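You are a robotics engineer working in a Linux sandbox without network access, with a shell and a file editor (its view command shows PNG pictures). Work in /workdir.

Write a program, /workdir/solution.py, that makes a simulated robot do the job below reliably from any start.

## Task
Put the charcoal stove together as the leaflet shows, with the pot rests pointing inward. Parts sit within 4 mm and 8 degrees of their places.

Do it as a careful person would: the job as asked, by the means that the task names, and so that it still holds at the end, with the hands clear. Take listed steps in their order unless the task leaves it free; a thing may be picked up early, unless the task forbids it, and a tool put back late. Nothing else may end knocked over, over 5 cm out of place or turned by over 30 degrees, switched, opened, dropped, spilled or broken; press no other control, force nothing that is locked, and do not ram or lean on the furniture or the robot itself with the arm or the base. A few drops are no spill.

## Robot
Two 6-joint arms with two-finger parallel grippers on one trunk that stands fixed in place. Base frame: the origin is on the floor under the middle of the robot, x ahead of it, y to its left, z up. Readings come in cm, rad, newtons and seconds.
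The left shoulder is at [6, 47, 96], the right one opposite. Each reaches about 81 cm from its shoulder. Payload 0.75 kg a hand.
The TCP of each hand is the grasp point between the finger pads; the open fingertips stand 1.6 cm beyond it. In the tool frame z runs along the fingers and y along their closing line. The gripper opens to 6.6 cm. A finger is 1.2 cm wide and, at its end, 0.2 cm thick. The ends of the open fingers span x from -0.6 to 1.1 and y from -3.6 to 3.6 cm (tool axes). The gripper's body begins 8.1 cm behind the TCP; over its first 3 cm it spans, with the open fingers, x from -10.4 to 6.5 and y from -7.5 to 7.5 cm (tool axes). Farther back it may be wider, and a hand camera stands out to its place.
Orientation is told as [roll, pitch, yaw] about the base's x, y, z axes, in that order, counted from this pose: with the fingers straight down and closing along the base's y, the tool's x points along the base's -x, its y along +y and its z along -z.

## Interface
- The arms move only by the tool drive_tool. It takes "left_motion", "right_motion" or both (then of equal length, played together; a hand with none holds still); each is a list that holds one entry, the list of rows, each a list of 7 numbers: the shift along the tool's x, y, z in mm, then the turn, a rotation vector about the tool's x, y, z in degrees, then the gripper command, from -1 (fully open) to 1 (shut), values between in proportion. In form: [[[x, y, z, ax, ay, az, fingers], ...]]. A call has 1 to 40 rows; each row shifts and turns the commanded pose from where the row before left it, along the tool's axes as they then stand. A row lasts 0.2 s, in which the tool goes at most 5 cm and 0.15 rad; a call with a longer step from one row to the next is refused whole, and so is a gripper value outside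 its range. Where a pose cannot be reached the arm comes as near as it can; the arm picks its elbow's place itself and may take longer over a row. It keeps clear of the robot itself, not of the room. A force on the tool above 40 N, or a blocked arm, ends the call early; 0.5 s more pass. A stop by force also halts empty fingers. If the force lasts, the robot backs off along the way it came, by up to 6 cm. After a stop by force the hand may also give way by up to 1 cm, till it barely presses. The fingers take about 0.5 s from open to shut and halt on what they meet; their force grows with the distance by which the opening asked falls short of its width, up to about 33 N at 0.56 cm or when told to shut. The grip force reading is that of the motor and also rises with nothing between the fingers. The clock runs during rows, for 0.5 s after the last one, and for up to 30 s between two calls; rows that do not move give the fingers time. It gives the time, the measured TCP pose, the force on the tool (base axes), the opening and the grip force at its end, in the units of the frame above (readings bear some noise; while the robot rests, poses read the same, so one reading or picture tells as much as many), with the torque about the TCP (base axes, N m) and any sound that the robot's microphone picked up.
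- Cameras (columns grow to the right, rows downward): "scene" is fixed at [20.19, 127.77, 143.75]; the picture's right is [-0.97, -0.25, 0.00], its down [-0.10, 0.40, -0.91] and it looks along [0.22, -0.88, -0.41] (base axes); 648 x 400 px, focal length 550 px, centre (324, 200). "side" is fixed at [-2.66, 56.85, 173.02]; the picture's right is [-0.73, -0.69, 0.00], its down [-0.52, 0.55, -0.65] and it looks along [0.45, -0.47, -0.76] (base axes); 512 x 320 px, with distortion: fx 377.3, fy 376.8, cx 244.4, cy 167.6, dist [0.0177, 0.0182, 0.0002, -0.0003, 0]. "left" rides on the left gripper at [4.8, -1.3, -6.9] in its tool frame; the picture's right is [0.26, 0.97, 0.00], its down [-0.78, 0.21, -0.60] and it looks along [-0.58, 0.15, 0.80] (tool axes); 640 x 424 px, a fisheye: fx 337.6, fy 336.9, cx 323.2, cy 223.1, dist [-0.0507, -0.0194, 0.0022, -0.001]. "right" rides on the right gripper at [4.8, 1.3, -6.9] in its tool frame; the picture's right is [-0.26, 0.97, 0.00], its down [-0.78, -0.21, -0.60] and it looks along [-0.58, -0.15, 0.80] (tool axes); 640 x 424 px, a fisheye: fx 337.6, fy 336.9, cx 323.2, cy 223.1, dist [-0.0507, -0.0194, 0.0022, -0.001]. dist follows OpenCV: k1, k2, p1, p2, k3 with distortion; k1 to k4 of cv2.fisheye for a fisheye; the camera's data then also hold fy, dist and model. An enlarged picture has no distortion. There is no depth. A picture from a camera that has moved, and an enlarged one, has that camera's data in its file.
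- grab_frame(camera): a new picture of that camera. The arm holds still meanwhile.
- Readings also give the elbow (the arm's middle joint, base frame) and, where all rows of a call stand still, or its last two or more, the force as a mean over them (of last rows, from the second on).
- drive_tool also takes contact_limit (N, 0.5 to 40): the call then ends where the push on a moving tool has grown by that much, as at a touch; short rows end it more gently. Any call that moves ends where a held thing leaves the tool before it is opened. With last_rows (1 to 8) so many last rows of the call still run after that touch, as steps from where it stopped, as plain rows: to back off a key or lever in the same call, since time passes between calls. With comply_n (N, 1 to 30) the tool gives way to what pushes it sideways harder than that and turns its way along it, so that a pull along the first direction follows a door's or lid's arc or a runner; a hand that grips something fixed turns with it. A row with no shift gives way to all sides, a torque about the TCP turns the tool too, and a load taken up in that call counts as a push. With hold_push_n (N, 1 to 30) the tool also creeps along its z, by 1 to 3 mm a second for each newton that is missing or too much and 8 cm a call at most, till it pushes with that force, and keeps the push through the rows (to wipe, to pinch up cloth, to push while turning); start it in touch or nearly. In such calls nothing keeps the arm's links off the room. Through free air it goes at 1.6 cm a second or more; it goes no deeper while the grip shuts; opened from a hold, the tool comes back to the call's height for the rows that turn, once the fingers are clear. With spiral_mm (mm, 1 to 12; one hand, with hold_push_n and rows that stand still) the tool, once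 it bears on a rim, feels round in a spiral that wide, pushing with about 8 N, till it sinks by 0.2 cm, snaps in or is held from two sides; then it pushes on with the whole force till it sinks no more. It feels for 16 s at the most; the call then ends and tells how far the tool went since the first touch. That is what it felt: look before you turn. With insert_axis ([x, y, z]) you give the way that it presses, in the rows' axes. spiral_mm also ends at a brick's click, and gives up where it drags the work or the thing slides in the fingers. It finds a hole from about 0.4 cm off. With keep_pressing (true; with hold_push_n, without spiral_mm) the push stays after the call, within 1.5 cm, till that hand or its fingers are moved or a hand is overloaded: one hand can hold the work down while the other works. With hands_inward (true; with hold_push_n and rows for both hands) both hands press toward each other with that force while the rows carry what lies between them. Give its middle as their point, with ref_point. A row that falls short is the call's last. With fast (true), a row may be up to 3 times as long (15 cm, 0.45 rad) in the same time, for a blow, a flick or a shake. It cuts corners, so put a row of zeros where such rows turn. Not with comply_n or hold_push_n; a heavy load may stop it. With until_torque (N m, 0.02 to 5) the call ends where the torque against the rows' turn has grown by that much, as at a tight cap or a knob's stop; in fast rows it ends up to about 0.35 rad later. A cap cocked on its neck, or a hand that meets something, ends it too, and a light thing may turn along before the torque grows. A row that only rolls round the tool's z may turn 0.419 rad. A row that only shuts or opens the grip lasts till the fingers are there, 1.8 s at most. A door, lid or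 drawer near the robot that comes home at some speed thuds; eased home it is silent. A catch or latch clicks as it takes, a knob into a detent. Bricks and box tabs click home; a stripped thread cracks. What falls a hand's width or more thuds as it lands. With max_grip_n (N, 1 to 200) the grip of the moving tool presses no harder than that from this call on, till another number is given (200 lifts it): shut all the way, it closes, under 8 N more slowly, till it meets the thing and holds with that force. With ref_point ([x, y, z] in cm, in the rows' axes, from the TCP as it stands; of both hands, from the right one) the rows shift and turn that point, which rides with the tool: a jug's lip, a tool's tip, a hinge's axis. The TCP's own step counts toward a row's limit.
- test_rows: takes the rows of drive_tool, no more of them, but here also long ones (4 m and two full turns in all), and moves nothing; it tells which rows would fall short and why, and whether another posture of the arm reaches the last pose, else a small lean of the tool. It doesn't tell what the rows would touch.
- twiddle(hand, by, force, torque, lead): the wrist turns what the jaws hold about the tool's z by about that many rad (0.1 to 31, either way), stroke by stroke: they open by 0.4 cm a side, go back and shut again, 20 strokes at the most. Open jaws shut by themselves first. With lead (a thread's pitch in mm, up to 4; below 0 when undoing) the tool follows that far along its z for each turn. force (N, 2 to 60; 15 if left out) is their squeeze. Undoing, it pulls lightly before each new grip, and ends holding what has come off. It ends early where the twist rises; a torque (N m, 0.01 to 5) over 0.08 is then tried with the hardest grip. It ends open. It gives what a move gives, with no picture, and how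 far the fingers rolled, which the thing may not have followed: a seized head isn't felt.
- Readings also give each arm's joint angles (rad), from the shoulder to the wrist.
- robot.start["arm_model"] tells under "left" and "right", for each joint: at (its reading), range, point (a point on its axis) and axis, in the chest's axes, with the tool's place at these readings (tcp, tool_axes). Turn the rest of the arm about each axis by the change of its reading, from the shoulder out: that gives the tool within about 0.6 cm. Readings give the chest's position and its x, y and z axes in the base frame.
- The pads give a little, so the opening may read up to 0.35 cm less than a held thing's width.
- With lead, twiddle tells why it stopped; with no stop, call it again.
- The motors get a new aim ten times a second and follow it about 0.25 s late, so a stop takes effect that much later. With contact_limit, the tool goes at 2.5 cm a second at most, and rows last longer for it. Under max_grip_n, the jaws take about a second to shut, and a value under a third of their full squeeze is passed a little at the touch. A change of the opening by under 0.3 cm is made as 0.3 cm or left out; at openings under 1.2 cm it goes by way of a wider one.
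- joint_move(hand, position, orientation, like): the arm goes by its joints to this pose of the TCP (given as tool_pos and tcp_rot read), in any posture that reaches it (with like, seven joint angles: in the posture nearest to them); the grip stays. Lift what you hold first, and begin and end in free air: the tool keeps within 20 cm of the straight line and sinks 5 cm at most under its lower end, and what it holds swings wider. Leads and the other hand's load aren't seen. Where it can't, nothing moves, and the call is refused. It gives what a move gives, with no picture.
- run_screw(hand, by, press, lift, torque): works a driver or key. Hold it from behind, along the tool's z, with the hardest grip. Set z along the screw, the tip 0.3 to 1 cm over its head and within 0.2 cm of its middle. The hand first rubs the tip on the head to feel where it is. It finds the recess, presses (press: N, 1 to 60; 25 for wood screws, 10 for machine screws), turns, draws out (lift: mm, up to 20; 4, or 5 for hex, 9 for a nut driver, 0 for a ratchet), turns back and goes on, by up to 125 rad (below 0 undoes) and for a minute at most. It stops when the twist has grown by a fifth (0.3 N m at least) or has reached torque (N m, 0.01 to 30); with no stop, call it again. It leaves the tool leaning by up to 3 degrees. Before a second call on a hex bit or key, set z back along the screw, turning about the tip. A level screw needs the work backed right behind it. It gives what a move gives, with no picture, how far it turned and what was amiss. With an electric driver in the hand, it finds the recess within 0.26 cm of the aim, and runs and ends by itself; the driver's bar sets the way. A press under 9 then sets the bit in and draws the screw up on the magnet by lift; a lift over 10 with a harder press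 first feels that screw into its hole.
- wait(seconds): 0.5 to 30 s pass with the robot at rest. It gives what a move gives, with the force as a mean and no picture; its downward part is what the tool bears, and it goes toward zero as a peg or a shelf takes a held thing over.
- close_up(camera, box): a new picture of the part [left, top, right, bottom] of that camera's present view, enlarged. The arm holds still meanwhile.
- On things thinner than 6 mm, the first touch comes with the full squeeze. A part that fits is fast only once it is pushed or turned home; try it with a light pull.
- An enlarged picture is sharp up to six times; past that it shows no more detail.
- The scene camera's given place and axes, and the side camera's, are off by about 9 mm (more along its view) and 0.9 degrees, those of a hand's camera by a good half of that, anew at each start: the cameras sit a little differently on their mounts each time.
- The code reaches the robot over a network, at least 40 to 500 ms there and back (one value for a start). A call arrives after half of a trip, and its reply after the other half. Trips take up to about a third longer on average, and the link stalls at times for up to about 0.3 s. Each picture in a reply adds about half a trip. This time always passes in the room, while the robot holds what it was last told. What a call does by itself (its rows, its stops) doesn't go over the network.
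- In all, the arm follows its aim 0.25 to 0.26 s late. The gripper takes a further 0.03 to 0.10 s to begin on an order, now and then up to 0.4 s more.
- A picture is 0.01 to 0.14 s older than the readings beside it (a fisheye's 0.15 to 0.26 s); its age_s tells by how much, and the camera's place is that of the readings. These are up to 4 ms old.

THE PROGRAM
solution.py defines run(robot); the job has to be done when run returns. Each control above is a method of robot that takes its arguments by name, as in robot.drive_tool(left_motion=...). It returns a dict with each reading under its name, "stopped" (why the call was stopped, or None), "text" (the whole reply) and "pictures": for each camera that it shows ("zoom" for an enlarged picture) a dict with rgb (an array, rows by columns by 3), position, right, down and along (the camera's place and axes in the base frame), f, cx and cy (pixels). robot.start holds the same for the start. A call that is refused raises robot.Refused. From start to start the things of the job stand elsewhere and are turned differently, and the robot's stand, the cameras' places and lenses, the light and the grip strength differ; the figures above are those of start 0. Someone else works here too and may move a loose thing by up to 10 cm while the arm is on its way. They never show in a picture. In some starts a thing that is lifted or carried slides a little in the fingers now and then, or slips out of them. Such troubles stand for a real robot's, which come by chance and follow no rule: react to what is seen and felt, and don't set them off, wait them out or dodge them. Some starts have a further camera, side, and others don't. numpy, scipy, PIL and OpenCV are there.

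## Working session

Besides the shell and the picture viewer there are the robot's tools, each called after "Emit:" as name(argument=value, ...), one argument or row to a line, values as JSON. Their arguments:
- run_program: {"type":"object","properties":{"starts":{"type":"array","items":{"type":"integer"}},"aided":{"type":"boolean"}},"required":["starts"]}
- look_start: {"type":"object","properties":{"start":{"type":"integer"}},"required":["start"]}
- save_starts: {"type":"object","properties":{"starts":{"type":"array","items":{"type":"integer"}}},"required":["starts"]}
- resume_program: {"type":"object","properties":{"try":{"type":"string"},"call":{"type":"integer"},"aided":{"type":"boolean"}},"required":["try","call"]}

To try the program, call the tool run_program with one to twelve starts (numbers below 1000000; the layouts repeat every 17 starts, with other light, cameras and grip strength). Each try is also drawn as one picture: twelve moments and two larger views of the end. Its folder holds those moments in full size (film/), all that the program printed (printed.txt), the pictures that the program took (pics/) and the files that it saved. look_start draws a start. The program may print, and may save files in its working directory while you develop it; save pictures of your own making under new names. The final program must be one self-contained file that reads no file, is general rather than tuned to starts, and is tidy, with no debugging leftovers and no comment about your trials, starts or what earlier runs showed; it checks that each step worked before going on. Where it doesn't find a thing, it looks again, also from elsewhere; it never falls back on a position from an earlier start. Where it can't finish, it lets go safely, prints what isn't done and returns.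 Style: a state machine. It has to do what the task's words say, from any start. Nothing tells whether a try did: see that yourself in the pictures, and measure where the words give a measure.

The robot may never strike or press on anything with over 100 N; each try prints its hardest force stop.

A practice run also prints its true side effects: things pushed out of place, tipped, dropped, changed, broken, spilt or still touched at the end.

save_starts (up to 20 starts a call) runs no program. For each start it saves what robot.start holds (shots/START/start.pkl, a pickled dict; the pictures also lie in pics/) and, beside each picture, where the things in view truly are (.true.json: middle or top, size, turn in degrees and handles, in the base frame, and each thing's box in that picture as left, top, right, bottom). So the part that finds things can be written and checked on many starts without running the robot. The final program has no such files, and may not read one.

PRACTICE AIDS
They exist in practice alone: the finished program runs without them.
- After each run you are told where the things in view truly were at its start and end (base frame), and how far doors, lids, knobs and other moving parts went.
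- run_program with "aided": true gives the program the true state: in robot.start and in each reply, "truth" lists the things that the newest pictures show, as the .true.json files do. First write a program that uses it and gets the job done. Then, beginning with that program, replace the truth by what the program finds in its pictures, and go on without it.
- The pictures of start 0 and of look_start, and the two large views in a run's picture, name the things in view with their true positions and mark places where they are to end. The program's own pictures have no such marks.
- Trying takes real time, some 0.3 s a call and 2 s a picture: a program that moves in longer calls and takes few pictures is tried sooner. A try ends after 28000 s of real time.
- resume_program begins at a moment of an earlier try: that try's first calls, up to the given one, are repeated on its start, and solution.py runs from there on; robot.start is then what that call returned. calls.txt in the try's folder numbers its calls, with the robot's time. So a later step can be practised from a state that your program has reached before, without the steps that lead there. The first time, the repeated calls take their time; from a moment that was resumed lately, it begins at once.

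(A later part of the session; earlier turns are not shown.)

```bash
cd /workdir; cat src/20_shapes.py; cat src/50_kinds.py
```

```text
# ---------------------------------------------------------------- the stove's parts (cm)

def body_shape():
    """The origin is on the bench under the axis; the mouth faces -x."""
    shell = lathe([(10.38, 1.8), (10.38, 2.04), (10.26, 2.04), (8.05, 8.58), (10.38, 14.48), (10.12, 14.6),
                   (7.76, 8.57), (6.02, 8.57), (5.98, 7.97), (5.03, 7.97), (5.03, 1.8)])
    pieces = [shell.without_edges(lambda x, y, z: (z < 7) & ((np.hypot(x, y) < 5.5) | (x < 0) & (abs(y) < 5))),
              box((-12.29, -8), 4.43, (5.77, 6.05), 0.04), box((-13.1, -8), 5.2, (1.8, 2.04), 0.04)]
    cheek = [box((-12.29, -8), (4.15, 4.43), (2.04, 5.77)).without_edges(),
             box((-13.1, -12.79), (4.2, 5.2), (2.04, 6.05), 0.06),
             box((-12.79, -12.29), (4.91, 5.2), (2.04, 6.05), 0.06),
             box((-12.29, -12.04), (4.2, 5.2), (2.04, 6.05), 0.06)]
    leg = np.array([(3, 9.3, 12.45), (3, 12.65, 11.56), (2.71, 13.33, 11.38), (2.03, 13.62, 11.3)])
    side = union(*cheek, bent_rod(np.r_[leg, leg[::-1] * (-1, 1, 1)], 0.34))
    socket = loft([[(11.26 + x * half, y * half, z) for x, y in ((-1, -1), (1, -1), (1, 1), (-1, 1))]
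                   for half, z in ((0.83, 11.22), (0.83, 14.6), (0.747, 14.6), (0.583, 14.285))])
    rib = loft([[(6.89, y, 8.57), (8.71, y, 13.69), (9.93, y, 14.6), (7.81, y, 8.57)] for y in (-0.196, 0.196)])
    third = union(socket, rib, spindle([(0.7, 0), (0.7, 1.8)], 12).at(shift(8.1)))
    return union(*pieces, side, side.mirrored(), *(third.at(turn("z", a)) for a in (0, 120, 240)))


def pan_shapes():
    """The tray and its knob, which faces -x."""
    def outline(inset, z):
        half = [(-6.39 + inset, 3.84 - inset), (5.96 - 0.4 * inset, 3.84 - inset), (6.8 - inset, 3.26 - 0.4 * inset)]
        return [(x, -y, z) for x, y in half] + [(x, y, z) for x, y in half[::-1]]
    knob = spindle([(0.9, -10.4), (1.1, -10.2), (1.1, -8.66), (0.9, -8.46), (0.4, -8.46), (0.4, -6.39)])
    return (loft([outline(0, 0), outline(0, 2.4), outline(0.2, 2.4), outline(0.2, 0.3)]),
            knob.at(shift(z=1.3) @ turn("y", 90)))


def shutter_shapes():
    """The plate, across x, and its knob."""
    leg = box(0.13, (0.6, 4.7), (0, 2.2), 0.03).without_edges(lambda x, y, z: z > 1.6)
    plate = box(0.13, 4.7, (2.2, 5.6), 0.03).without_edges(lambda x, y, z: z < 3)
    return union(plate, leg, leg.mirrored()), box(0.7, 1.1, (5.63, 7.4), 0.2)


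def grate_shape():
    """The bars and the lug run along y."""
    bars = [box((x - 0.39, x + 0.39), np.sqrt(5.3 ** 2 - x * x), (0, 0.57), 0.04)
            .without_edges(lambda x, y, z: abs(y) > 1) for x in 1.72 * np.arange(-2, 3)]
    ring = lathe([(4.98, 0), (5.8, 0), (5.8, 0.57), (4.98, 0.57)], steps=32)
    return union(ring, box(0.5, 1.57, (0.57, 2.4), 0.1), *bars)


def lining_shape():
    """The origin is on the cone's axis; the lining lies about +x."""
    return lathe([(5.68, 0), (7.565, 0), (10.24, 7.31), (10.03, 7.62), (8.61, 7.55)], 113.4, 16)


def rest_shape():
    """The origin is the peg's tip; the arm points along -x."""
    return union(box(0.49, 0.49, (0, 5.15), 0.08), box((-5.52, 0.53), 0.6, (5.15, 6.4), 0.1))


def shutter_stand_shape():
    return union(box(2.2, 6, (0, 1.15), 0.05), box((0.22, 1.19), 4, (1.15, 2.95), 0.05),
                 box((-1.19, -0.22), 4, (1.15, 2.95), 0.05))


def rest_stand_shape():
    return union(box(2.4, 10, (0, 1.15), 0.05), box(1.4, 8, (1.15, 4.05), 0.05))


@functools.cache
def fingers_shape(opening):
    """Both fingers in the tool's frame."""
    blade = loft([[(x0, y0, z), (x1, y0, z), (x1, y1, z), (x0, y1, z)] for x0, x1, y0, y1, z in FINGER_SECTIONS])
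    finger = blade.without_edges(lambda x, y, z: z < -3.5).at(shift(y=opening / 2))
    return union(finger, finger.mirrored())


FINGER_SECTIONS = [(-0.14, 0.85, 0, 0.13, 1.6), (-1.09, 1.38, 0.26, 1.35, -1.1), (-2.04, 1.91, 0.51, 2.52, -3.8),
                   (-2.4, 2.75, 0.5, 2.52, -4.8), (-2.5, 2.88, 0.5, 2.52, -5.3), (-2.5, 2.7, 0.5, 2.52, -5.9),
                   (-2.5, 2.0, 0.5, 2.52, -8.1)]


# ---------------------------------------------------------------- how the parts are held, and where they go

X, Y, Z = np.eye(3)
CELL, FIELD_MARGIN = 0.2, 1.6


def pinches(point, closing, approach, width, beyond, tilts, cost=lambda tilt, camera: 0.0):
    """Grasps of a point with the fingertips some way beyond it, tilted about the closing line.

    Each is the tool's pose, the width held and a cost, which may depend on the side that the camera is on.
    """
    grasps = []
    for tilt, side in itertools.product(tilts, (1, -1)):
        z = Rotation.from_rotvec(rad(tilt) * closing).apply(approach)
        camera = np.cross(side * closing, z)
        tool = pose(np.c_[camera, side * closing, z], point) @ shift(-0.35, 0, beyond - 1.6)
        grasps.append((tool, width, (tilt / 45) ** 2 + cost(tilt, camera)))
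    return grasps


class Kind:
    """What is known beforehand of one kind of thing.

    seats are its places in the body's frame. way holds the poses, counted from a seat, by which it gets there:
    the one that it comes from, the last one in free air and the one where it is let go.
    """

    def __init__(self, name, colour, shape, trim=None, weight=0.0, grasps=(), seats=(), way=(), twins=(0,)):
        self.name, self.colour, self.weight = name, colour, weight
        self.shape = union(shape, trim) if trim else shape
        self.skin, self.skin_normals = shape.surface(160)
        self.points = self.shape.surface(250)[0]
        corners = self.shape.triangles.reshape(-1, 3)
        self.low, self.high = corners.min(0), corners.max(0)
        self.middle = (self.low + self.high) / 2
        self.radius = norm(corners - self.middle, axis=1).max()
        self.grasps, self.widths, self.grasp_costs = (np.array([g[k] for g in grasps]) for k in range(3))
        self.seats, self.way, self.twins = list(seats), np.array(way), turn("z", np.array(twins))

    def field(self):
        empty = np.ones(((self.high - self.low + 2 * FIELD_MARGIN) / CELL).astype(int) + 1, bool)
        points = self.shape.surface(int(1000 * self.radius ** 2))[0]
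        empty[tuple(np.rint((points - self.low + FIELD_MARGIN) / CELL).astype(int).T)] = False
        return ndimage.distance_transform_edt(empty, return_distances=False, return_indices=True).astype(np.int16)

    def distance(self, points):
        """How far points, given in the thing's frame, are from its surface."""
        cells = (points - self.low + FIELD_MARGIN) / CELL
        i, j, k = np.clip(np.rint(cells).astype(int), 0, np.array(self.field.shape[1:]) - 1).T
        return CELL * norm(cells - self.field[:, i, j, k].T, axis=-1)

    def lies(self):
        """The poses in which it can lie on a level top with its middle over the origin; upright comes first."""
        triangles = self.shape.triangles
        volumes = np.linalg.det(triangles)
        centre = volumes @ triangles.sum(1) / 4 / volumes.sum()
        hull = ConvexHull(triangles.reshape(-1, 3) - centre)
        downs = [-Z]
        for face, plane in zip(hull.points[hull.simplices], hull.equations):
            down = plane[:3]
            if np.linalg.lstsq(face.T, down, rcond=None)[0].min() > -1e-6 and (np.array(downs) @ down).max() < 0.96:
                downs.append(down)
        lies = []
        for down in downs:
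            T = pose(Rotation.align_vectors([-Z], [down])[0].as_matrix())
            lies.append(shift(*-apply(T, self.middle)[:2], -apply(T, triangles)[..., 2].min()) @ T)
        return np.array(lies)


def lining_grasps():
    grasps = []
    for offset, (depth, extra) in itertools.product((0, -12, 12, -25, 25, -40, 40), ((1.2, 0.0), (0.6, 1.5))):
        wall = turn("z", offset) @ shift(9.42, 0, 7.58) @ turn("y", 20.6)
        grasps += pinches(apply(wall, -depth * Z), wall[:3, 0], -wall[:3, 2], 1.62, 0.6, range(-45, 46, 15),
                          lambda tilt, camera: extra + (offset / 20) ** 2)
    return grasps


def handle_grasps():
    """The grasps of the handle at +y."""
    grasps = []
    for lean in (0, 15, 30, 45):
        bar = turn("x", -lean)
        grasps += pinches((-1.0, 13.62, 11.3), bar[:3, 1], -bar[:3, 2], 0.68, 1.0, range(-45, 31, 15),
                          lambda tilt, camera: (lean / 45) ** 2)
    return grasps


BODY = Kind("body", GREY, body_shape(), weight=12.0, grasps=handle_grasps())
PAN = Kind("ash pan", GREY, *pan_shapes(), weight=1.0,
           grasps=pinches((-9.3, 0, 1.3), Y, -Z, 2.2, 0.5, range(-60, 31, 10),
                          lambda tilt, camera: 3.0 * (camera[0] < 0)),
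           seats=[shift(-5.6, 0, 2.04)], way=[shift(-16.5, 0, 2.5), shift(-15.2, 0, 0.6), shift(0, 0, 0.3)])
SHUTTER = Kind("shutter", RED, union(*shutter_shapes()), weight=0.7, twins=(0, 180),
               grasps=pinches((0, 0, 6.7), Y, -Z, 2.2, 0.55, range(-60, 61, 10),
                              lambda tilt, camera: 3.0 * (camera[2] > 0.01)),
               seats=[shift(-12.54, 0, 2.04)], way=[shift(-1.5, 0, 7), shift(z=4.45), shift(z=0.3)])
GRATE = Kind("grate", GREY, grate_shape(), weight=2.5, twins=(0, 180),
             grasps=pinches((0, 0, 1.8), X, -Z, 1.0, 0.6, range(-40, 41, 10))
             + pinches((0, 0, 1.8), Y, -Z, 3.14, 0.6, range(-40, 41, 10), lambda tilt, camera: 1.0),
             seats=[shift(z=7.97)], way=[shift(z=9), shift(z=1.3), shift(z=0.0)])
LINING = Kind("lining", RED, lining_shape(), weight=3.0, grasps=lining_grasps(),
              seats=[turn("z", a) @ shift(z=8.57) for a in (60, 180, 300)],
              way=[shift(z=10), shift(z=8.3), shift(z=0.8)])
REST = Kind("pot rest", GREY, rest_shape(), weight=0.7,
            grasps=pinches((-0.6, 0, 5.85), Y, -Z, 1.2, 0.5, range(-50, 51, 10),
                           lambda tilt, camera: 3.0 * (camera[0] < 0)),
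            seats=[turn("z", a) @ shift(11.26, 0, 11.4) for a in (0, 120, 240)],
            way=[shift(0.8, 0, 7), shift(z=3.7), shift(z=0.5)])
SHUTTER_STAND = Kind("shutter's stand", WOOD, shutter_stand_shape())
REST_STAND = Kind("pot rests' stand", WOOD, rest_stand_shape())


class Rack(Kind):
    """A stand with the parts that come in it."""

    def __init__(self, stand, part, places):
        super().__init__(stand.name, part.colour, union(*(part.shape.at(T) for T in places)), stand.shape)
        self.stand, self.part, self.places, self.twins = stand, part, places, part.twins


LAID_OUT = [BODY, LINING, LINING, LINING, GRATE, PAN, Rack(SHUTTER_STAND, SHUTTER, [shift(z=1.2)]),
            Rack(REST_STAND, REST, [shift(0.08, y, 1.17) @ turn("y", -3) for y in (-6, 0, 6)])]
LEAFLET = [PAN, SHUTTER, GRATE, LINING, REST]
```

```bash
cd /workdir; cat src/30_vision.py
```

```text
# ---------------------------------------------------------------- pictures

WOOD, GREY, RED = range(3)
DIRECTIONS = 8


class View:
    """A fisheye picture of a hand's camera."""

    def __init__(self, picture, wood=None):
        self.rgb = picture["rgb"]
        self.size = np.array(self.rgb.shape[1::-1])
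        self.focal = np.array([picture["f"], picture["fy"]])
        self.centre = np.array([picture["cx"], picture["cy"]]) - 0.5
        self.lens = np.r_[picture["dist"][::-1], 1]
        axes = np.c_[picture["right"], picture["down"], picture["along"]]
        self.pose = pose(Rotation.from_matrix(axes).as_matrix(), picture["position"])
        self.tone = cv2.GaussianBlur(np.log(self.rgb.astype(np.float32) + 20), (0, 0), 0.7)
        rows, columns = np.indices(self.rgb.shape[:2])
        self.covered = np.hypot(columns - self.centre[0], rows - self.centre[1]) > 0.94 * self.focal[0]
        self.covered[:3] = self.covered[-3:] = self.covered[:, :3] = self.covered[:, -3:] = True
        smooth = np.log(cv2.GaussianBlur(self.rgb.astype(np.float32), (0, 0), 1.2) + 6)
        self.chroma = smooth[..., ::2] - smooth[..., 1:2]
        self.wood = wood

    def commonest_chroma(self, points):
        pixels = self.project(points)
        sample = self.read(self.chroma, pixels[~self.read(self.covered, pixels)])
        alike = norm(sample[:, None] - sample, axis=2) < 0.06
        warm = sample @ (1, -1) >= np.percentile(sample @ (1, -1), 55)
        return np.median(sample[alike[np.argmax(alike.sum(1) * warm)]], axis=0)

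    def colours(self):
        red, blue = (self.chroma - self.wood).transpose(2, 0, 1)
        return np.select([red > 0.19, blue - red > 0.24], [RED, GREY], WOOD)

    def edge_maps(self):
        """How near an edge of each direction is, at half size: a coarse map and a fine one."""
        tone = cv2.GaussianBlur(self.tone, (0, 0), 0.9)
        gx, gy = cv2.Sobel(tone, -1, 1, 0) / 8, cv2.Sobel(tone, -1, 0, 1) / 8
        power, angle = cv2.cartToPolar(dot(gx, gx) - dot(gy, gy), 2 * dot(gx, gy))
        strength = power / (power + 0.05 ** 2)
        layers = []
        for k in range(DIRECTIONS):
            off = abs((angle * (DIRECTIONS / 2 / np.pi) - k + DIRECTIONS / 2) % DIRECTIONS - DIRECTIONS / 2)
            layers.append(cv2.resize(strength * np.clip(1.5 - off, 0, 1), None, fx=0.5, fy=0.5,
                                     interpolation=cv2.INTER_AREA))
        coarse = np.array([cv2.GaussianBlur(cv2.dilate(a, np.ones((5, 5))), (0, 0), 2) for a in layers])
        fine = np.array([cv2.GaussianBlur(a, (0, 0), 1) for a in layers])
        return coarse - coarse.mean(0) / 2, fine - fine.mean(0) / 2

    def project(self, points):
        radius = np.maximum(np.hypot(points[..., :1], points[..., 1:2]), 1e-9)
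        angle = np.minimum(np.arctan2(radius, points[..., 2:]), 1.4)
        return points[..., :2] * (angle * np.polyval(self.lens, angle ** 2) / radius) * self.focal + self.centre

    def rays(self, pixels):
        flat = (pixels - self.centre) / self.focal
        angles = np.linspace(0, 1.4, 200)
        angle = np.interp(norm(flat, axis=-1, keepdims=True), angles * np.polyval(self.lens, angles ** 2), angles)
        return np.concatenate([unit(flat) * np.sin(angle), np.cos(angle)], axis=-1)

    def read(self, image, pixels):
        spot = np.clip(np.rint(pixels).astype(int), 0, self.size - 1)
        return image[spot[..., 1], spot[..., 0]]

    def shadow(self, triangles, margin):
        """The pixels that these triangles cover."""
        triangles = triangles[(np.linalg.det(triangles) < 0) & (unit(triangles)[..., 2].max(1, initial=0) > 0.3)]
        steps = np.linspace(0, 1, 8, endpoint=False)[:, None]
        loops = triangles[:, :, None] * (1 - steps) + np.roll(triangles, -1, 1)[:, :, None] * steps
        mask = np.zeros(self.covered.shape, np.uint8)
        for loop in np.rint(self.project(loops.reshape(-1, 24, 3))).astype(np.int32):
            cv2.fillPoly(mask, [loop], 1)
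        return cv2.dilate(mask, np.ones((2 * margin + 1,) * 2, np.uint8)) > 0

    def cover(self, triangles, margin):
        self.covered |= self.shadow(triangles, margin)

    def shows(self, points, screens):
        seen = ~self.read(self.covered, self.project(points))
        seen[seen] = ~hidden(points[seen], screens)
        return seen

    def flow(self, T, points):
        """The pixels of a thing's points, and how they move with a small step of the thing."""
        seen = apply(T, points)
        pixels = self.project(seen)
        slope = np.stack([(self.project(seen + 1e-4 * T[:3, i]) - pixels) / 1e-4 for i in range(3)], axis=-1)
        return pixels, np.concatenate([slope, np.cross(points[:, None], slope)], axis=-1)


class Trace:
    """The points on a shape's edges that a view shows when the shape has the pose T before the camera."""

    def __init__(self, view, shape, T, screens, count):
        eye = inv(T)[:3, 3]
        a, b, n1, n2 = shape.edges.transpose(1, 0, 2)
        first, second = dot(n1, eye - a) > 0, dot(n2, eye - a) > 0
        outline = first != second
        length = norm(view.project(apply(T, a)) - view.project(apply(T, b)), axis=1)
        ends = np.cumsum(length * (outline | shape.sharp & first))
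        self.spacing = max(3.0, ends[-1] / count)
        marks = np.arange(self.spacing / 2, ends[-1], self.spacing)
        i = np.searchsorted(ends, marks)
        points = b[i] + (a - b)[i] * ((ends[i] - marks) / length[i])[:, None]
        seen = view.shows(apply(T, points), np.r_[apply(T, shape.triangles), screens])
        i, points = i[seen], points[seen]
        along, out = unit(b[i] - a[i]), n1[i] + n2[i]
        grazing = unit(np.cross(along, eye - points))
        grazing *= np.sign(dot(grazing, out))[:, None]
        points += shape.rounding[i, None] * (np.where(outline[i, None], grazing, unit(out))
                                             - out / np.maximum(1 + dot(n1[i], n2[i]), 0.3)[:, None])
        self.view, self.points = view, points
        self.pixels, self.flow = view.flow(T, points)
        self.normals = unit(dot(self.flow[..., :3], along[:, None]))[:, ::-1] * (1, -1)
        self.across = dot(self.flow.transpose(0, 2, 1), self.normals[:, None])
        self.weights = np.where(outline[i], 1.0, 0.5)

    def support(self, steps, edge_map):
        """How well the points lie on edges after each of these steps."""
        moved = (steps.astype(np.float32) @ self.flow.reshape(-1, 6).T.astype(np.float32)).reshape(len(steps), -1, 2)
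        spot = ((moved + self.pixels.astype(np.float32) + 0.5) / 2).astype(np.int32)
        layer = np.rint(np.arctan2(self.normals[:, 1], self.normals[:, 0]) * DIRECTIONS / np.pi).astype(int)
        found = edge_map[layer % DIRECTIONS, spot[..., 1].clip(0, edge_map.shape[1] - 1),
                         spot[..., 0].clip(0, edge_map.shape[2] - 1)]
        return found @ self.weights / self.weights.sum()

    def crossings(self, reach):
        """The offsets and strengths of the picture's edges across each point."""
        offsets = np.arange(-reach - 1, reach + 1.01, 0.5)
        lines = self.pixels[:, None] + self.normals[:, None] * offsets[:, None]
        tangents = self.normals[:, None, ::-1] * (-1, 1)
        profile = np.mean([cv2.remap(self.view.tone, (lines + k * tangents).astype(np.float32), None,
                                     cv2.INTER_CUBIC, borderMode=cv2.BORDER_REPLICATE) for k in range(-2, 3)], 0)
        slope = norm(profile[:, 2:] - profile[:, :-2], axis=2)
        before, here, after = slope[:, :-2], slope[:, 1:-1], slope[:, 2:]
        exact = offsets[2:-2] + np.clip((before - after) / np.minimum(before - 2 * here + after, -1e-9), -1, 1) / 4
        strength = np.where((here > before) & (here >= after) & (here > 0.02), here ** 2 / (here ** 2 + 0.045 ** 2), 0)
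        best = np.argsort(-strength, axis=1)[:, :5]
        return np.take_along_axis(exact, best, 1), np.take_along_axis(strength, best, 1)


class Match:
    """A shape's pose before the camera, drawn onto the picture's edges from a pose near it."""

    def __init__(self, view, shape, start, guess, spread, screens, reaches=(7, 4, 3)):
        self.pose, self.score, self.length, self.surprise = start, 0.0, 0.0, 0.0
        belief = inv(spread)
        for reach in reaches:
            trace = Trace(view, shape, self.pose, screens, 900 if reach == reaches[-1] else 400)
            if len(trace.points) < 8:
                return
            offsets, strengths = trace.crossings(reach)
            J, step, back = trace.across, np.zeros(6), to_step(inv(self.pose) @ guess)
            for width in np.geomspace(reach / 2, max(reach / 5, 0.8), 6):
                pull = strengths * np.exp(-0.5 * ((offsets - (J @ step)[:, None]) / width) ** 2)
                total = pull.sum(1)
                weight = min(1.0, trace.spacing / 20) / (total + 0.25) / width ** 2
                information = J.T @ (J * (weight * total)[:, None])
                gradient = J.T @ (weight * (pull * offsets).sum(1))
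                step = np.linalg.solve(information + belief, gradient + belief @ back)
            self.pose = self.pose @ to_pose(step)
        agreement = (strengths * np.exp(-0.5 * ((offsets - (J @ step)[:, None]) / 1.3) ** 2)).max(1)
        self.score = agreement @ trace.weights / trace.weights.sum()
        self.length, self.middle = len(agreement) * trace.spacing, trace.points.mean(0)
        self.information, self.gradient = information, gradient - information @ step
        self.surprise = (step - back) @ belief @ (step - back)


def likely_poses(view, shape, guess, spread, screens, count):
    """Scatters poses about a guess, breeds those that lie best on edges, and gives the best distinct ones."""
    trace = Trace(view, shape, guess, screens, 300)
    if len(trace.points) < 8:
        return []
    random = np.random.default_rng(0)
    metric = trace.across.T @ trace.across / len(trace.points)
    doubt = np.sqrt(np.trace(metric @ spread))
    if doubt < 1.5:
        return []
    belief = inv(2 * spread)
    coarse, fine = view.edge_maps
    steps = random.normal(size=(int(np.clip(15 * doubt ** 2, 300, 5000)), 6)) @ np.linalg.cholesky(2 * spread).T
    for edge_map, scatter in ((coarse, 3.0), (coarse, 1.5), (fine, 0.7), (fine, None)):
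        worth = trace.support(steps, edge_map) - 0.004 * dot(steps @ belief, steps)
        ranked, parents = steps[np.argsort(-worth)[:400]], []
        while len(ranked) and len(parents) < (16 if scatter else count):
            parents.append(ranked[0])
            apart = ranked - ranked[0]
            ranked = ranked[dot(apart @ metric, apart) > 9]
        steps = np.array(parents)
        if scatter:
            noise = random.normal(size=(len(steps), 40, 6)) @ np.linalg.cholesky(inv(belief + metric / scatter ** 2)).T
            steps = np.r_[steps, (steps[:, None] + noise).reshape(-1, 6)]
    return [guess @ to_pose(step) for step in steps]


def best_match(view, shape, guess, spread, screens, count=3):
    matches = [Match(view, shape, start, guess, spread, screens)
               for start in [guess] + likely_poses(view, shape, guess, spread, screens, count)]
    return max(matches, key=lambda match: match.score - 0.003 * match.surprise)
```

```bash
cd /workdir; cat src/40_arm.py
```

```text
# ---------------------------------------------------------------- arms

UPPER_ARM, FOREARM, HAND, ELBOW_OFFSET = 30.594, 30.0, 19.98, 0.1974
JOINT_RANGE = np.array([[-3.054, -1.815, 0.035, -3.054, -1.833, -3.054], [3.054, 1.222, 3.107, 3.054, 2.199, 3.054]])
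JOINT_STIFFNESS = np.array([8000.0, 8000, 8000, 4000, 4000, 1000])  # N cm a radian
JOINT_PLAY = np.array([0.006, 0.011, 0.008, 0.003, 0.003, 0.006])
FULLY_OPEN = 6.6


class Trouble(Exception):
    """A step didn't go as planned."""


class Arm:
    """One arm's kinematics, and how far its joints trail their command."""

    def __init__(self, name, reply):
        self.name, self.sign = name, 1 if name == "right" else -1
        self.shoulder = np.array([6.0, -47 * self.sign, 96])
        self.read(reply)
        self.command, self.asked_opening = self.read_pose, FULLY_OPEN
        self.lag = np.c_[np.zeros(6), JOINT_PLAY]
        self.lag_doubt = np.tile(np.diag([0.02, 0.003]) ** 2, (6, 1, 1))
        self.heading, self.load, self.travel = np.zeros(6), 0.0, 0.0

    def read(self, reply):
        R = Rotation.from_euler("xyz", reply[self.name + "_tcp_rot"]).as_matrix()
        self.read_pose = pose(R * (-1, 1, -1), reply[self.name + "_tool_pos"])
        self.q = np.delete(reply[self.name + "_joint angles"], 2)
        miss = self.read_pose - self.tool(self.q)
        J = self.jacobian(self.q)[:3]
        self.q += np.linalg.solve(J.T @ J + 10 * np.eye(6), J.T @ miss[:3, 3])
        self.opening = reply[self.name + "_grip_width"]

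    def frames(self, q):
        """The frames after each joint, and last the tool's."""
        q = np.asarray(q) * (self.sign, 1, 1, self.sign, 1, self.sign) + (0, ELBOW_OFFSET, -ELBOW_OFFSET, 0, 0, 0)
        T, frames = shift(*self.shoulder), []
        for k, (axis, length) in enumerate(zip("zyyzyz", (0, 0, UPPER_ARM, FOREARM, 0, 0))):
            T = T @ shift(z=length) @ turn(axis, np.degrees(q[..., k]))
            frames.append(T)
        return frames + [T @ shift(z=HAND)]

    def tool(self, q):
        return self.frames(q)[-1]

    def jacobian(self, q):
        """The shift and turn of the TCP, in base axes, for a turn of each joint."""
        frames = np.array(self.frames(q))
        axes = frames[range(6), :3, [2, 1, 1, 2, 1, 2]] * np.array([self.sign, 1, 1, self.sign, 1, self.sign])[:, None]
        return np.c_[np.cross(axes, frames[6, :3, 3] - frames[:6, :3, 3]), axes].T

    def weight_torque(self, q):
        """The joints' torque under a newton's weight at the TCP."""
        frames = self.frames(q)
        levers = [np.cross(frames[6][..., :3, 3] - frames[k][..., :3, 3], frames[k][..., :3, axis])[..., 2]
                  for k, axis in enumerate((2, 1, 1, 2, 1, 2))]
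        return np.stack(levers, axis=-1) * (self.sign, 1, 1, self.sign, 1, self.sign)

    def joints(self, T, bend):
        """The joint angles for tool poses, with the wrist bent to the side of bend's sign."""
        wrist = T[..., :3, 3] - HAND * T[..., :3, 2] - self.shoulder
        swing = np.arctan2(wrist[..., 1], wrist[..., 0])
        elbow = np.arccos(np.clip((dot(wrist, wrist) - UPPER_ARM ** 2 - FOREARM ** 2) / (2 * UPPER_ARM * FOREARM), -1, 1))
        lift = (np.arctan2(norm(wrist[..., :2], axis=-1), wrist[..., 2])
                - np.arctan2(FOREARM * np.sin(elbow), UPPER_ARM + FOREARM * np.cos(elbow)))
        W = turn("y", -np.degrees(lift + elbow)) @ turn("z", -np.degrees(swing)) @ T
        side = np.where(np.asarray(bend) < 0, -1, 1)
        return np.stack([self.sign * swing, lift - ELBOW_OFFSET, elbow + ELBOW_OFFSET,
                         self.sign * np.arctan2(side * W[..., 1, 2], side * W[..., 0, 2]),
                         side * np.arccos(np.clip(W[..., 2, 2], -1, 1)),
                         self.sign * np.arctan2(side * W[..., 2, 1], -side * W[..., 2, 0])], axis=-1)

    def rows(self, path):
        """Rows that lead each joint along a path, ahead of it by as much as it trails."""
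        rows, last, self.heading = [], self.q, np.zeros(6)
        sags = self.lag[:, 0] - self.load * self.weight_torque(path) / JOINT_STIFFNESS
        for q, sag in zip(path, sags):
            self.heading = np.clip(self.heading + (q - last) / 0.0015, -1, 1)
            target = self.tool(q + sag + self.heading * self.lag[:, 1])
            step = to_step(inv(self.command) @ target)
            rows.append([*(10 * step[:3]).tolist(), *np.degrees(step[3:]).tolist(), self.finger_command()])
            self.command, last = target, q
        return rows

    def finger_command(self):
        return float(1 - 2 * self.asked_opening / FULLY_OPEN)

    def learn(self, target):
        """Corrects each joint's sag and play by how far it has come to rest off its target."""
        h = np.c_[np.ones(6), self.heading]
        spread = dot(self.lag_doubt, h[:, None])
        gain = spread / (dot(spread, h) + 0.0015 ** 2 / (0.02 + self.heading ** 2))[:, None]
        self.lag += gain * np.clip(target - self.q, -0.03, 0.03)[:, None]
        self.lag = np.clip(self.lag, (-0.05, 0), (0.05, 0.025))
        self.lag_doubt -= gain[:, :, None] * spread[:, None]


def strain(q):
    """How awkward postures are; infinite where they are out of reach or too near a limit."""
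    room = np.minimum(q - JOINT_RANGE[0], JOINT_RANGE[1] - q).min(-1)
    elbow, wrist = q[..., 2] - ELBOW_OFFSET, abs(q[..., 4])
    cost = (8 * np.maximum(0.7 - elbow, 0) + 8 * np.maximum(0.45 - wrist, 0) + 4 * np.maximum(0.25 - room, 0)
            + 0.7 * (q[..., 4] < 0) + 0.15 * q[..., 3] ** 2)
    return np.where((room > 0.04) & (elbow > 0.3) & (abs(q[..., 3]) < 2.2), cost, np.inf)


class Rig:
    """Drives both arms."""

    def __init__(self, robot):
        self.robot = robot
        self.arms = [Arm(name, robot.start) for name in ("right", "left")]

    def other(self, arm):
        return self.arms[arm is self.arms[0]]

    def send(self, rows):
        reply = self.robot.drive_tool(**{arm.name + "_motion": [some] for arm, some in rows.items()})
        for arm in self.arms:
            arm.read(reply)
        fault = reply["stopped"] or next((key for key in reply if "as far as" in key), None)
        if fault:
            for arm in rows:
                self.rebase(arm)
            raise Trouble(fault)

    def rebase(self, arm):
        """Makes the command known again after a call that was cut short."""
        arm.command = arm.read_pose
        target = arm.tool(arm.q + arm.lag[:, 0] - arm.load * arm.weight_torque(arm.q) / JOINT_STIFFNESS)
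        orientation = Rotation.from_matrix(target[:3, :3] * (-1, 1, -1)).as_euler("xyz")
        try:
            reply = self.robot.joint_move(hand=arm.name, position=target[:3, 3].tolist(),
                                          orientation=orientation.tolist(), like=np.insert(arm.q, 2, 0).tolist())
        except self.robot.Refused:
            return
        arm.read(reply)
        arm.command = arm.read_pose if reply["stopped"] else target

    def move(self, routes, speed=20.0, free=True):
        """Takes each arm through its postures, at some cm a second; free says that it ends in free air."""
        corners = {arm: np.vstack([arm.q, route]) for arm, route in routes.items()}
        count = max(map(len, corners.values()))
        fine = np.linspace(0, count - 1, 20 * (count - 1) + 1)
        paths = {arm: resample(q, np.linspace(0, count - 1, len(q)), fine) for arm, q in corners.items()}
        times = np.r_[0, np.cumsum(np.max([row_times(arm.tool(q), speed) for arm, q in paths.items()], axis=0))]
        beats = np.convolve(np.ones(int(times[-1]) + 1), np.ones(3 if times[-1] > 2 and speed > 8 else 1))
        moments = np.r_[np.cumsum(beats) / beats.sum(), 1, 1] * times[-1]
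        rows = {arm: arm.rows(resample(q, times, moments)) for arm, q in paths.items()}
        for arm, q in paths.items():
            way = norm(np.diff(q, axis=0), axis=1).sum()
            arm.travel += way
            arm.lag_doubt += np.diag([0.001 ** 2 + (0.015 * way) ** 2, 0.0005 ** 2 + (0.001 * way) ** 2])
        for first in range(0, len(moments), 40):
            self.send({arm: some[first:first + 40] for arm, some in rows.items()})
        if free:
            for arm, q in paths.items():
                arm.learn(q[-1])

    def set_fingers(self, openings):
        for arm, opening in openings.items():
            arm.asked_opening = min(opening, FULLY_OPEN)
        self.send({arm: [[0.0] * 6 + [arm.finger_command()]] * 2 for arm in openings})


def resample(path, times, moments):
    return np.stack([np.interp(moments, times, column) for column in path.T], axis=1)


def row_times(poses, speed):
    """How many rows each step between these poses takes."""
    steps = np.diff(poses, axis=0)
    turns = norm(steps[:, :3, :3], axis=(1, 2)) / np.sqrt(2)
    return np.maximum(norm(steps[:, :3, 3], axis=1) / min(0.2 * speed, 3.0), turns / 0.105) + 1e-9
```

```bash
cd /workdir; cat src/60_world.py
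```

```text
# ---------------------------------------------------------------- where things are

def doubt(*sizes):
    """The covariance of a pose, from its errors along x, y, z in cm and about them in degrees, or one of each."""
    sizes = np.repeat(sizes, 6 // len(sizes))
    return np.diag(np.r_[sizes[:3], rad(sizes[3:])] ** 2)


def carried(T, spread):
    """A covariance in the frame T, told in the frame that T is given in."""
    return adjoint(T) @ spread @ adjoint(T).T


class Belief:
    """One Kalman filter over the errors of all frames."""

    def __init__(self):
        self.frames, self.covariance = [], np.zeros((0, 0))

    def add(self, frame, spread):
        self.frames.append(frame)
        self.covariance = np.pad(self.covariance, (0, 6))
        self.covariance[-6:, -6:] = spread
        return slice(len(self.covariance) - 6, len(self.covariance))

    def correct(self, frame, viewpoint, seen, noise):
        """Takes in that one frame was seen to have this pose in another."""
        made = np.zeros(len(self.covariance))
        for _ in range(3):
            expected, slope = frame.seen_from(viewpoint)
            shared = self.covariance @ slope.T
            gain = shared @ inv(slope @ shared + noise)
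            changes = gain @ (to_step(inv(expected) @ seen) + slope @ made) - made
            made += changes
            for one, change in zip(self.frames, changes.reshape(-1, 6)):
                one.nudge(change)
        self.covariance -= gain @ shared.T
        self.covariance = (self.covariance + self.covariance.T) / 2


class Frame:
    """An uncertain pose within a parent frame."""

    def __init__(self, belief, parent, local, spread):
        self.belief, self.parent, self.local = belief, parent, local
        self.slots = belief.add(self, spread)

    @property
    def pose(self):
        return self.parent.pose @ self.local if self.parent else self.local

    def slope(self):
        """How the filter's errors move this frame, in its own axes."""
        slope = np.zeros((6, len(self.belief.covariance)))
        slope[:, self.slots] = np.eye(6)
        return slope + adjoint(inv(self.local)) @ self.parent.slope() if self.parent else slope

    def nudge(self, step):
        self.local = self.local @ to_pose(step)

    def seen_from(self, frame):
        T = inv(frame.pose) @ self.pose
        return T, self.slope() - adjoint(inv(T)) @ frame.slope()

    def loosen(self, spread):
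        self.belief.covariance[self.slots, self.slots] += spread

    def fade(self, kept, spread):
        self.belief.covariance[self.slots] *= kept
        self.belief.covariance[:, self.slots] *= kept
        self.loosen((1 - kept ** 2) * spread)

    def put(self, parent, local, spread):
        self.parent, self.local = parent, local
        self.fade(0, spread)

    def hand_to(self, parent):
        local, slope = self.seen_from(parent)
        change = np.eye(len(self.belief.covariance))
        change[self.slots] = slope
        self.belief.covariance = change @ self.belief.covariance @ change.T
        self.parent, self.local = parent, local


class Wrist(Frame):
    """The tool as the joints' readings give it, each with an offset that is learnt."""

    def __init__(self, belief, arm):
        super().__init__(belief, None, None, np.diag([0.02, 0.02, 0.02, 0.05, 0.05, 0.06]) ** 2)
        self.arm, self.offsets = arm, np.zeros(6)

    @property
    def pose(self):
        return self.arm.tool(self.arm.q + self.offsets)

    def slope(self):
        return adjoint(pose(self.pose[:3, :3].T)) @ self.arm.jacobian(self.arm.q + self.offsets) @ super().slope()

    def nudge(self, step):
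        self.offsets = self.offsets + step


class Hand(Frame):
    """The tool where it truly is, with its camera."""
    SLACK = doubt(0.12, 0.3)

    def __init__(self, belief, arm):
        super().__init__(belief, Wrist(belief, arm), np.eye(4), self.SLACK)
        self.arm, self.name = arm, arm.name
        self.camera = Frame(belief, self, np.eye(4), doubt(0.45, 0.5))
        self.wood = None

    def catch_up(self):
        kept = np.exp(-0.01 - self.arm.travel / 0.8)
        self.local, self.arm.travel = to_pose(kept * to_step(self.local)), 0.0
        self.fade(kept, self.SLACK)

    def joints(self, T, bend=None):
        bend = self.arm.q[4] + self.parent.offsets[4] if bend is None else bend
        return self.arm.joints(T @ inv(self.local), bend) - self.parent.offsets

    def tool(self, q):
        return self.arm.tool(q + self.parent.offsets) @ self.local


class Thing(Frame):
    def __init__(self, belief, kind, parent, local, spread):
        super().__init__(belief, parent, local, spread)
        self.kind, self.seat, self.lost = kind, None, False

    @property
    def middle(self):
        return apply(self.pose, self.kind.middle)


def upright_doubt(kind, T, *sizes):
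    """A covariance about a thing's middle, in the room's axes, told in the thing's own frame."""
    return carried(pose(T[:3, :3].T, kind.middle), doubt(*sizes))


class World:
    """Keeps track of the hands and the things by looking."""
    MATCH_NOISE = doubt(0.015, 0.3)
    SEARCHED = np.mgrid[22:82:1.5, -60:72:1.5, 0:1].reshape(3, -1).T

    def __init__(self, robot, arms):
        self.robot, self.belief, self.things = robot, Belief(), []
        self.hands = [Hand(self.belief, arm) for arm in arms]
        self.bench = Frame(self.belief, None, shift(z=75), doubt(0, 0, 1.5, 0, 0, 0))

    def all(self, kind):
        return [thing for thing in self.things if thing.kind is kind]

    @property
    def body(self):
        return self.all(BODY)[0]

    def known(self, *but):
        return [thing for thing in self.things if not thing.lost and thing not in but]

    def picture(self, hand):
        return self.robot.grab_frame(camera=hand.name)["pictures"][hand.name]

    def calibrate(self, hand):
        """Finds how the camera sits by the open fingers, and the colour of the bench below."""
        view = View(self.picture(hand))
        guess = inv(view.pose) @ hand.arm.read_pose
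        match = best_match(view, fingers_shape(FULLY_OPEN), guess, carried(inv(guess), doubt(0.5, 0.5)),
                           np.zeros((0, 3, 3)), 6)
        hand.camera.put(hand, inv(match.pose), carried(match.pose, doubt(0.02, 0.4)))
        ahead = self.SEARCHED[(abs(self.SEARCHED - (52, 0, 0)) < (16, 50, 1)).all(1)]
        hand.wood = view.commonest_chroma(apply(inv(view.pose) @ self.bench.pose, ahead))
        return match.score > 0.7

    def view(self, hand):
        hand.catch_up()
        view = View(self.picture(hand), hand.wood)
        view.cover(apply(inv(hand.camera.local), fingers_shape(round(hand.arm.opening, 1)).triangles), 4)
        return view

    def screens(self, hand, *but):
        back = inv(hand.camera.pose)
        return np.concatenate([np.zeros((0, 3, 3))] + [apply(back @ thing.pose, thing.kind.shape.triangles)
                                                       for thing in self.known(*but)])

    def look(self, hand, things):
        """Takes a picture; tells of each thing whether it was seen where it should be, or None if out of sight."""
        view = self.view(hand)
        return [self.measure(hand, view, thing) for thing in things]

    def measure(self, hand, view, thing):
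        guess, slope = thing.seen_from(hand.camera)
        screens = self.screens(hand, thing)
        trace = Trace(view, thing.kind.shape, guess, screens, 300)
        if len(trace.points) * trace.spacing < 100:
            return None
        noise = carried(shift(*trace.points.mean(0)), self.MATCH_NOISE)
        match = best_match(view, thing.kind.shape, guess, slope @ self.belief.covariance @ slope.T + noise, screens)
        if merit(view, thing.kind, match, screens) < 0.42:
            return False
        self.take_in(hand, thing, match)
        return True

    def take_in(self, hand, thing, match):
        about_middle = functools.partial(carried, shift(*match.middle))
        spread = inv(match.information + inv(about_middle(doubt(3, 20))))
        self.belief.correct(thing, hand.camera, match.pose @ to_pose(spread @ match.gradient),
                            2 * spread + about_middle(self.MATCH_NOISE))

    def unexplained(self, hand, view, colour):
        """The pixels of a colour that no known thing accounts for, and those that tell nothing."""
        blind = view.covered | view.shadow(self.screens(hand), 1)
        return (view.colours == colour) & ~blind, blind

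    def guesses(self, hand, view, kind, lies, count):
        """Poses on the bench at which the thing would lie on its colour, with little of that colour around it."""
        mask, blind = self.unexplained(hand, view, kind.colour)
        inside = np.where(blind, 0.45, ndimage.binary_dilation(mask, iterations=2))
        around = np.where(blind, 0.5, mask)
        near = ndimage.distance_transform_edt(~mask)
        bench = inv(hand.camera.pose) @ self.bench.pose
        middles = apply(bench, self.SEARCHED + kind.middle * Z)
        pixels, size = view.project(middles), view.focal[0] * kind.radius / norm(middles, axis=1)
        spots = self.SEARCHED[(view.read(near, pixels) < 0.4 * size) & ~view.read(view.covered, pixels)]
        origins, found = apply(bench, spots)[:, None], []
        for lie, yaw in itertools.product(lies, range(0, 360 // len(kind.twins), 20)):
            T = pose(bench[:3, :3]) @ turn("z", yaw) @ lie
            points, normals = origins + apply(T, kind.skin[::3]), kind.skin_normals[::3] @ T[:3, :3].T
            centres = points.mean(1, keepdims=True)
            outward = np.cross(unit(centres), np.cross(points - centres + normals, unit(centres)))
            weights = dot(outward, outward)
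            fit = (view.read(inside, view.project(points)).mean(1) - 0.5 / weights.sum(1)
                   * dot(weights, view.read(around, view.project(points + 2 * unit(outward)))))
            for _ in range(min(3, len(fit))):
                best = spots[fit.argmax()]
                found.append((fit.max(), shift(*best) @ turn("z", yaw) @ lie))
                fit[norm(spots - best, axis=1) < kind.radius] = -1
        return [T for fit, T in sorted(found, key=lambda guess: -guess[0])[:count] if fit > 0.35]

    def find(self, hand, view, kind, lies):
        """Looks for one more thing of this kind on the bench; gives the merit, the match and the pose there."""
        bench, slope = self.bench.seen_from(hand.camera)
        screens, eye, found = self.screens(hand), inv(bench)[:3, 3], [(0.0, None, None)]
        for local in self.guesses(hand, view, kind, lies, 14):
            guess = bench @ local
            spread = (upright_doubt(kind, local, 10, 10, 0.05, 0.3, 0.3, 10)
                      + carried(inv(local), slope @ self.belief.covariance @ slope.T))
            sideways = view.flow(guess, kind.middle[None])[1][0] * norm(apply(guess, kind.middle)) / view.focal[0]
            spread = inv(inv(spread) + sideways.T @ sideways / 1.3 ** 2)
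            for start in likely_poses(view, kind.shape, guess, spread, screens, 1):
                match = Match(view, kind.shape, start, guess, 2 * spread, screens)
                if match.length > 150:
                    shown = view.shows(apply(match.pose, kind.skin), screens).mean()
                    found.append((merit(view, kind, match, screens) * min(1, 0.4 + shown), match,
                                  laid_flat(kind, inv(bench) @ match.pose, local, eye)))
        return max(found, key=lambda one: one[0])

    def settle(self, hand, thing, match, local):
        """Takes in that a thing was found on the bench."""
        thing.put(self.bench, local, upright_doubt(thing.kind, local, 20, 20, 0.03, 0.2, 0.2, 45))
        thing.lost = False
        self.take_in(hand, thing, match)


def merit(view, kind, match, screens):
    """A match's score, lessened where the thing would lie on the wrong colour."""
    points = apply(match.pose, kind.skin)
    seen = view.shows(points, np.r_[apply(match.pose, kind.shape.triangles), screens])
    right = (view.read(view.colours, view.project(points[seen])) == kind.colour).sum()
    return match.score * min(1.0, (right + 2) / (0.8 * seen.sum() + 2)) - 0.003 * match.surprise


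def laid_flat(kind, T, like, eye):
    """The pose nearest to T, as seen from the eye, in which the thing lies on the bench as it does in another."""
    level = turn("z", yaw_of(T @ inv(like))) @ like
    here, seen = apply(level, kind.middle), apply(T, kind.middle)
    return shift(*(eye + (seen - eye) * (here[2] - eye[2]) / (seen[2] - eye[2]) - here)) @ level
```

```bash
cd /workdir; cat dev/lib.py dev/a_find.py dev/x_collect.py dev/mont.py; ls runs; ls runs/010_start1 | head
```

```text
"""loads src/*.py for offline use"""
import sys,pickle,glob,json,time,os
for _f in sorted(glob.glob('/workdir/src/*.py')): exec(compile(open(_f).read(),_f,'exec'))
sys.path.insert(0,'/workdir/dev')
from mont import mont
np.set_printoptions(precision=2,suppress=True,linewidth=200)
NONE=np.zeros((0,3,3))
def bright(v,sc=1): return cv2.resize((255*(v.rgb/255)**.65).astype(np.uint8),None,fx=sc,fy=sc,interpolation=cv2.INTER_CUBIC)
def draw(im,v,sh,T,screens=NONE,col=(0,255,0)):
    sc=im.shape[0]/v.rgb.shape[0]
    for u,w in np.rint((Trace(v,sh,T,screens,3000).pixels+.5)*sc-.5).astype(int):
        if 0<=w<im.shape[0] and 0<=u<im.shape[1]: im[w,u]=col
    return im
def truth(s):
    out={}
    for f in glob.glob(f'/workdir/shots/{s}/pics/*.true.json'):
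        for t in json.load(open(f))['things']: out[tuple(t['centre'])]=t
    return list(out.values())
def unpack(p):
    return {**p,'rgb':cv2.imdecode(p['rgb'],1)} if p['rgb'].ndim<3 else p
import os;os.environ['OPENBLAS_NUM_THREADS']='1'
from lib import *
import kin0
cv2.setNumThreads(1)
class R:
    def grab_frame(s,camera): return {'pictures':{camera:unpack(s.p)}}
ims=[]
for s in map(int,sys.argv[1:]):
    log,TR=pickle.load(open(f'/workdir/runs/010_start{s}/data.pkl','rb'));r=R();r.start=pickle.load(open(f'/workdir/shots/{s}/start.pkl','rb'))
    rig=Rig(r);W=World(r,rig.arms);todo=list(LAID_OUT)
    for i in(4,5,6,7,0,1,2,3):
        tag,n,qt,q,Tr,hd,lag,p=log[i];h=W.hands[n=='left'];h.arm.q=q;h.arm.read_pose=Tr;h.arm.travel=1;r.p=p;t=time.time()
        if h.wood is None: W.calibrate(h)
        v=W.view(h);seen=[W.measure(h,v,x) for x in W.known()];out=[]
        for k in list(todo):
            m,mt,T=W.find(h,v,k,k.lies[:1])
            out.append(f'{k.name[:5]} {m:.2f}'+('' if T is None else '(%.0f,%.0f)'%tuple(apply(T,k.middle)[:2])))
            if m>.6:
                todo.remove(k);x=Thing(W.belief,k,W.bench,T,upright_doubt(k,T,1,1,.02,.1,.1,3));W.things.append(x);W.settle(h,x,mt,T)
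        print(s,n[0],''.join({True:'+',False:'-',None:'.'}[x] for x in seen),*out,'%.1fs'%(time.time()-t))
        if i in(4,0):
            im=bright(v)
            for x in W.known(): draw(im,v,x.kind.shape,x.seen_from(h.camera)[0],W.screens(h,x))
            ims+=[im,(np.array([[200,180,120],[90,90,255],[255,0,0]],np.uint8)[v.colours]*~v.covered[...,None])]
    print('  bench',W.bench.pose[2,3].round(2),[(x.kind.name[:5],x.middle[:2].round(1).tolist(),round(yaw_of(x.pose))) for x in W.things])
mont(ims,4,'/workdir/pics/a.png',.7)

import pickle,time
def run(robot):
    rig=Rig(robot);log=[];rng=np.random.default_rng(int(robot.start['right_tool_pos'][0]*100))
    TR={tuple(t['centre']):t for t in robot.start['truth']}
    c=np.array([t for t in TR.values() if t['name']=='stove body'][0]['centre'])
    tool=lambda p,az,tilt,roll=0: shift(*p)@turn('z',az)@turn('y',180-tilt)@turn('z',roll)
    def snap(a,tag,q):
        r=robot.grab_frame(camera=a.name);p=r['pictures'][a.name];TR.update({tuple(t['centre']):t for t in r['truth']})
        p['rgb']=cv2.imencode('.png',p['rgb'])[1]
        log.append((tag,a.name,q,a.q.copy(),a.read_pose,a.heading.copy(),a.lag.copy(),p))
    for x,y,t in((24,35,12),(32,35,28),(32,13,28),(24,13,12),(20,35,0)):
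        Q={a:a.joints(tool((x,-a.sign*y,110),0,t),1) for a in rig.arms};rig.move(Q)
        for a in rig.arms: snap(a,'survey',Q[a])
    home=Q
    box_=np.array(list(itertools.product((-10.4,6.5),(-7.5,7.5),(-8,-20)))+[(0,3.6,1.6),(0,-3.6,1.6)])
    def safe(a,q0,q1):
        T=a.tool(np.linspace(q0,q1,20));P=np.array([apply(t,box_) for t in T])
        return (P[...,2]>np.where(norm(P[...,:2]-c[:2],axis=-1)<24,93,86)).all() and P[...,0].max()<68 and P[...,0].min()>12
    if N:
      for a in rig.arms:
        M=inv(a.read_pose)@View(robot.grab_frame(camera=a.name)['pictures'][a.name]).pose
        n=0
        while n<N:
            T=tool(c,rng.uniform(-180,180),rng.uniform(0,65),rng.uniform(-180,180))@shift(z=-rng.uniform(22,35))@turn('y',20)@shift(*-M[:3,3])
            q=a.joints(T,1)
            if strain(q)<3 and q[4]>.25 and abs(q-a.q).max()<2.2 and safe(a,a.q,q) and (n<N-1 or safe(a,q,home[a])):
                n+=1;rig.move({a:q});snap(a,'rand',q)
                if n%4==0:
                    for k in range(4):
                        if k%2==0: q=a.joints(shift(*rng.normal(size=3)*.3)@T,1)
                        rig.move({a:q},5);snap(a,'fine%d'%k,q)
        rig.move({a:home[a]})
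    pickle.dump((log,list(TR.values())),open('data.pkl','wb'))
import sys
from PIL import Image
def mont(files,cols,out,scale=1.0):
    ims=[Image.open(f).convert('RGB') if isinstance(f,str) else Image.fromarray(f) for f in files]
    if scale!=1: ims=[i.resize((int(i.width*scale),int(i.height*scale)),Image.LANCZOS) for i in ims]
    w=max(i.width for i in ims);h=max(i.height for i in ims)
    rows=(len(ims)+cols-1)//cols
    W=Image.new('RGB',(w*cols,h*rows))
    for k,i in enumerate(ims): W.paste(i,((k%cols)*w,(k//cols)*h))
    W.save(out)
if __name__=='__main__':
    mont(sys.argv[4:],int(sys.argv[2]),sys.argv[1],float(sys.argv[3]))
002_start0
003_start1
004_start1
005_start1
006_start0
006_start1
006_start15
006_start3
006_start4
006_start7
006_start9
007_start15
007_start3
007_start6
007_start7
007_start9
008_start4
009_start22
009_start3
009_start5
010_start0
010_start1
010_start10
010_start15
010_start5
010_start8
calls.txt
data.pkl
film
film.png
pics
printed.txt
solution.py
```

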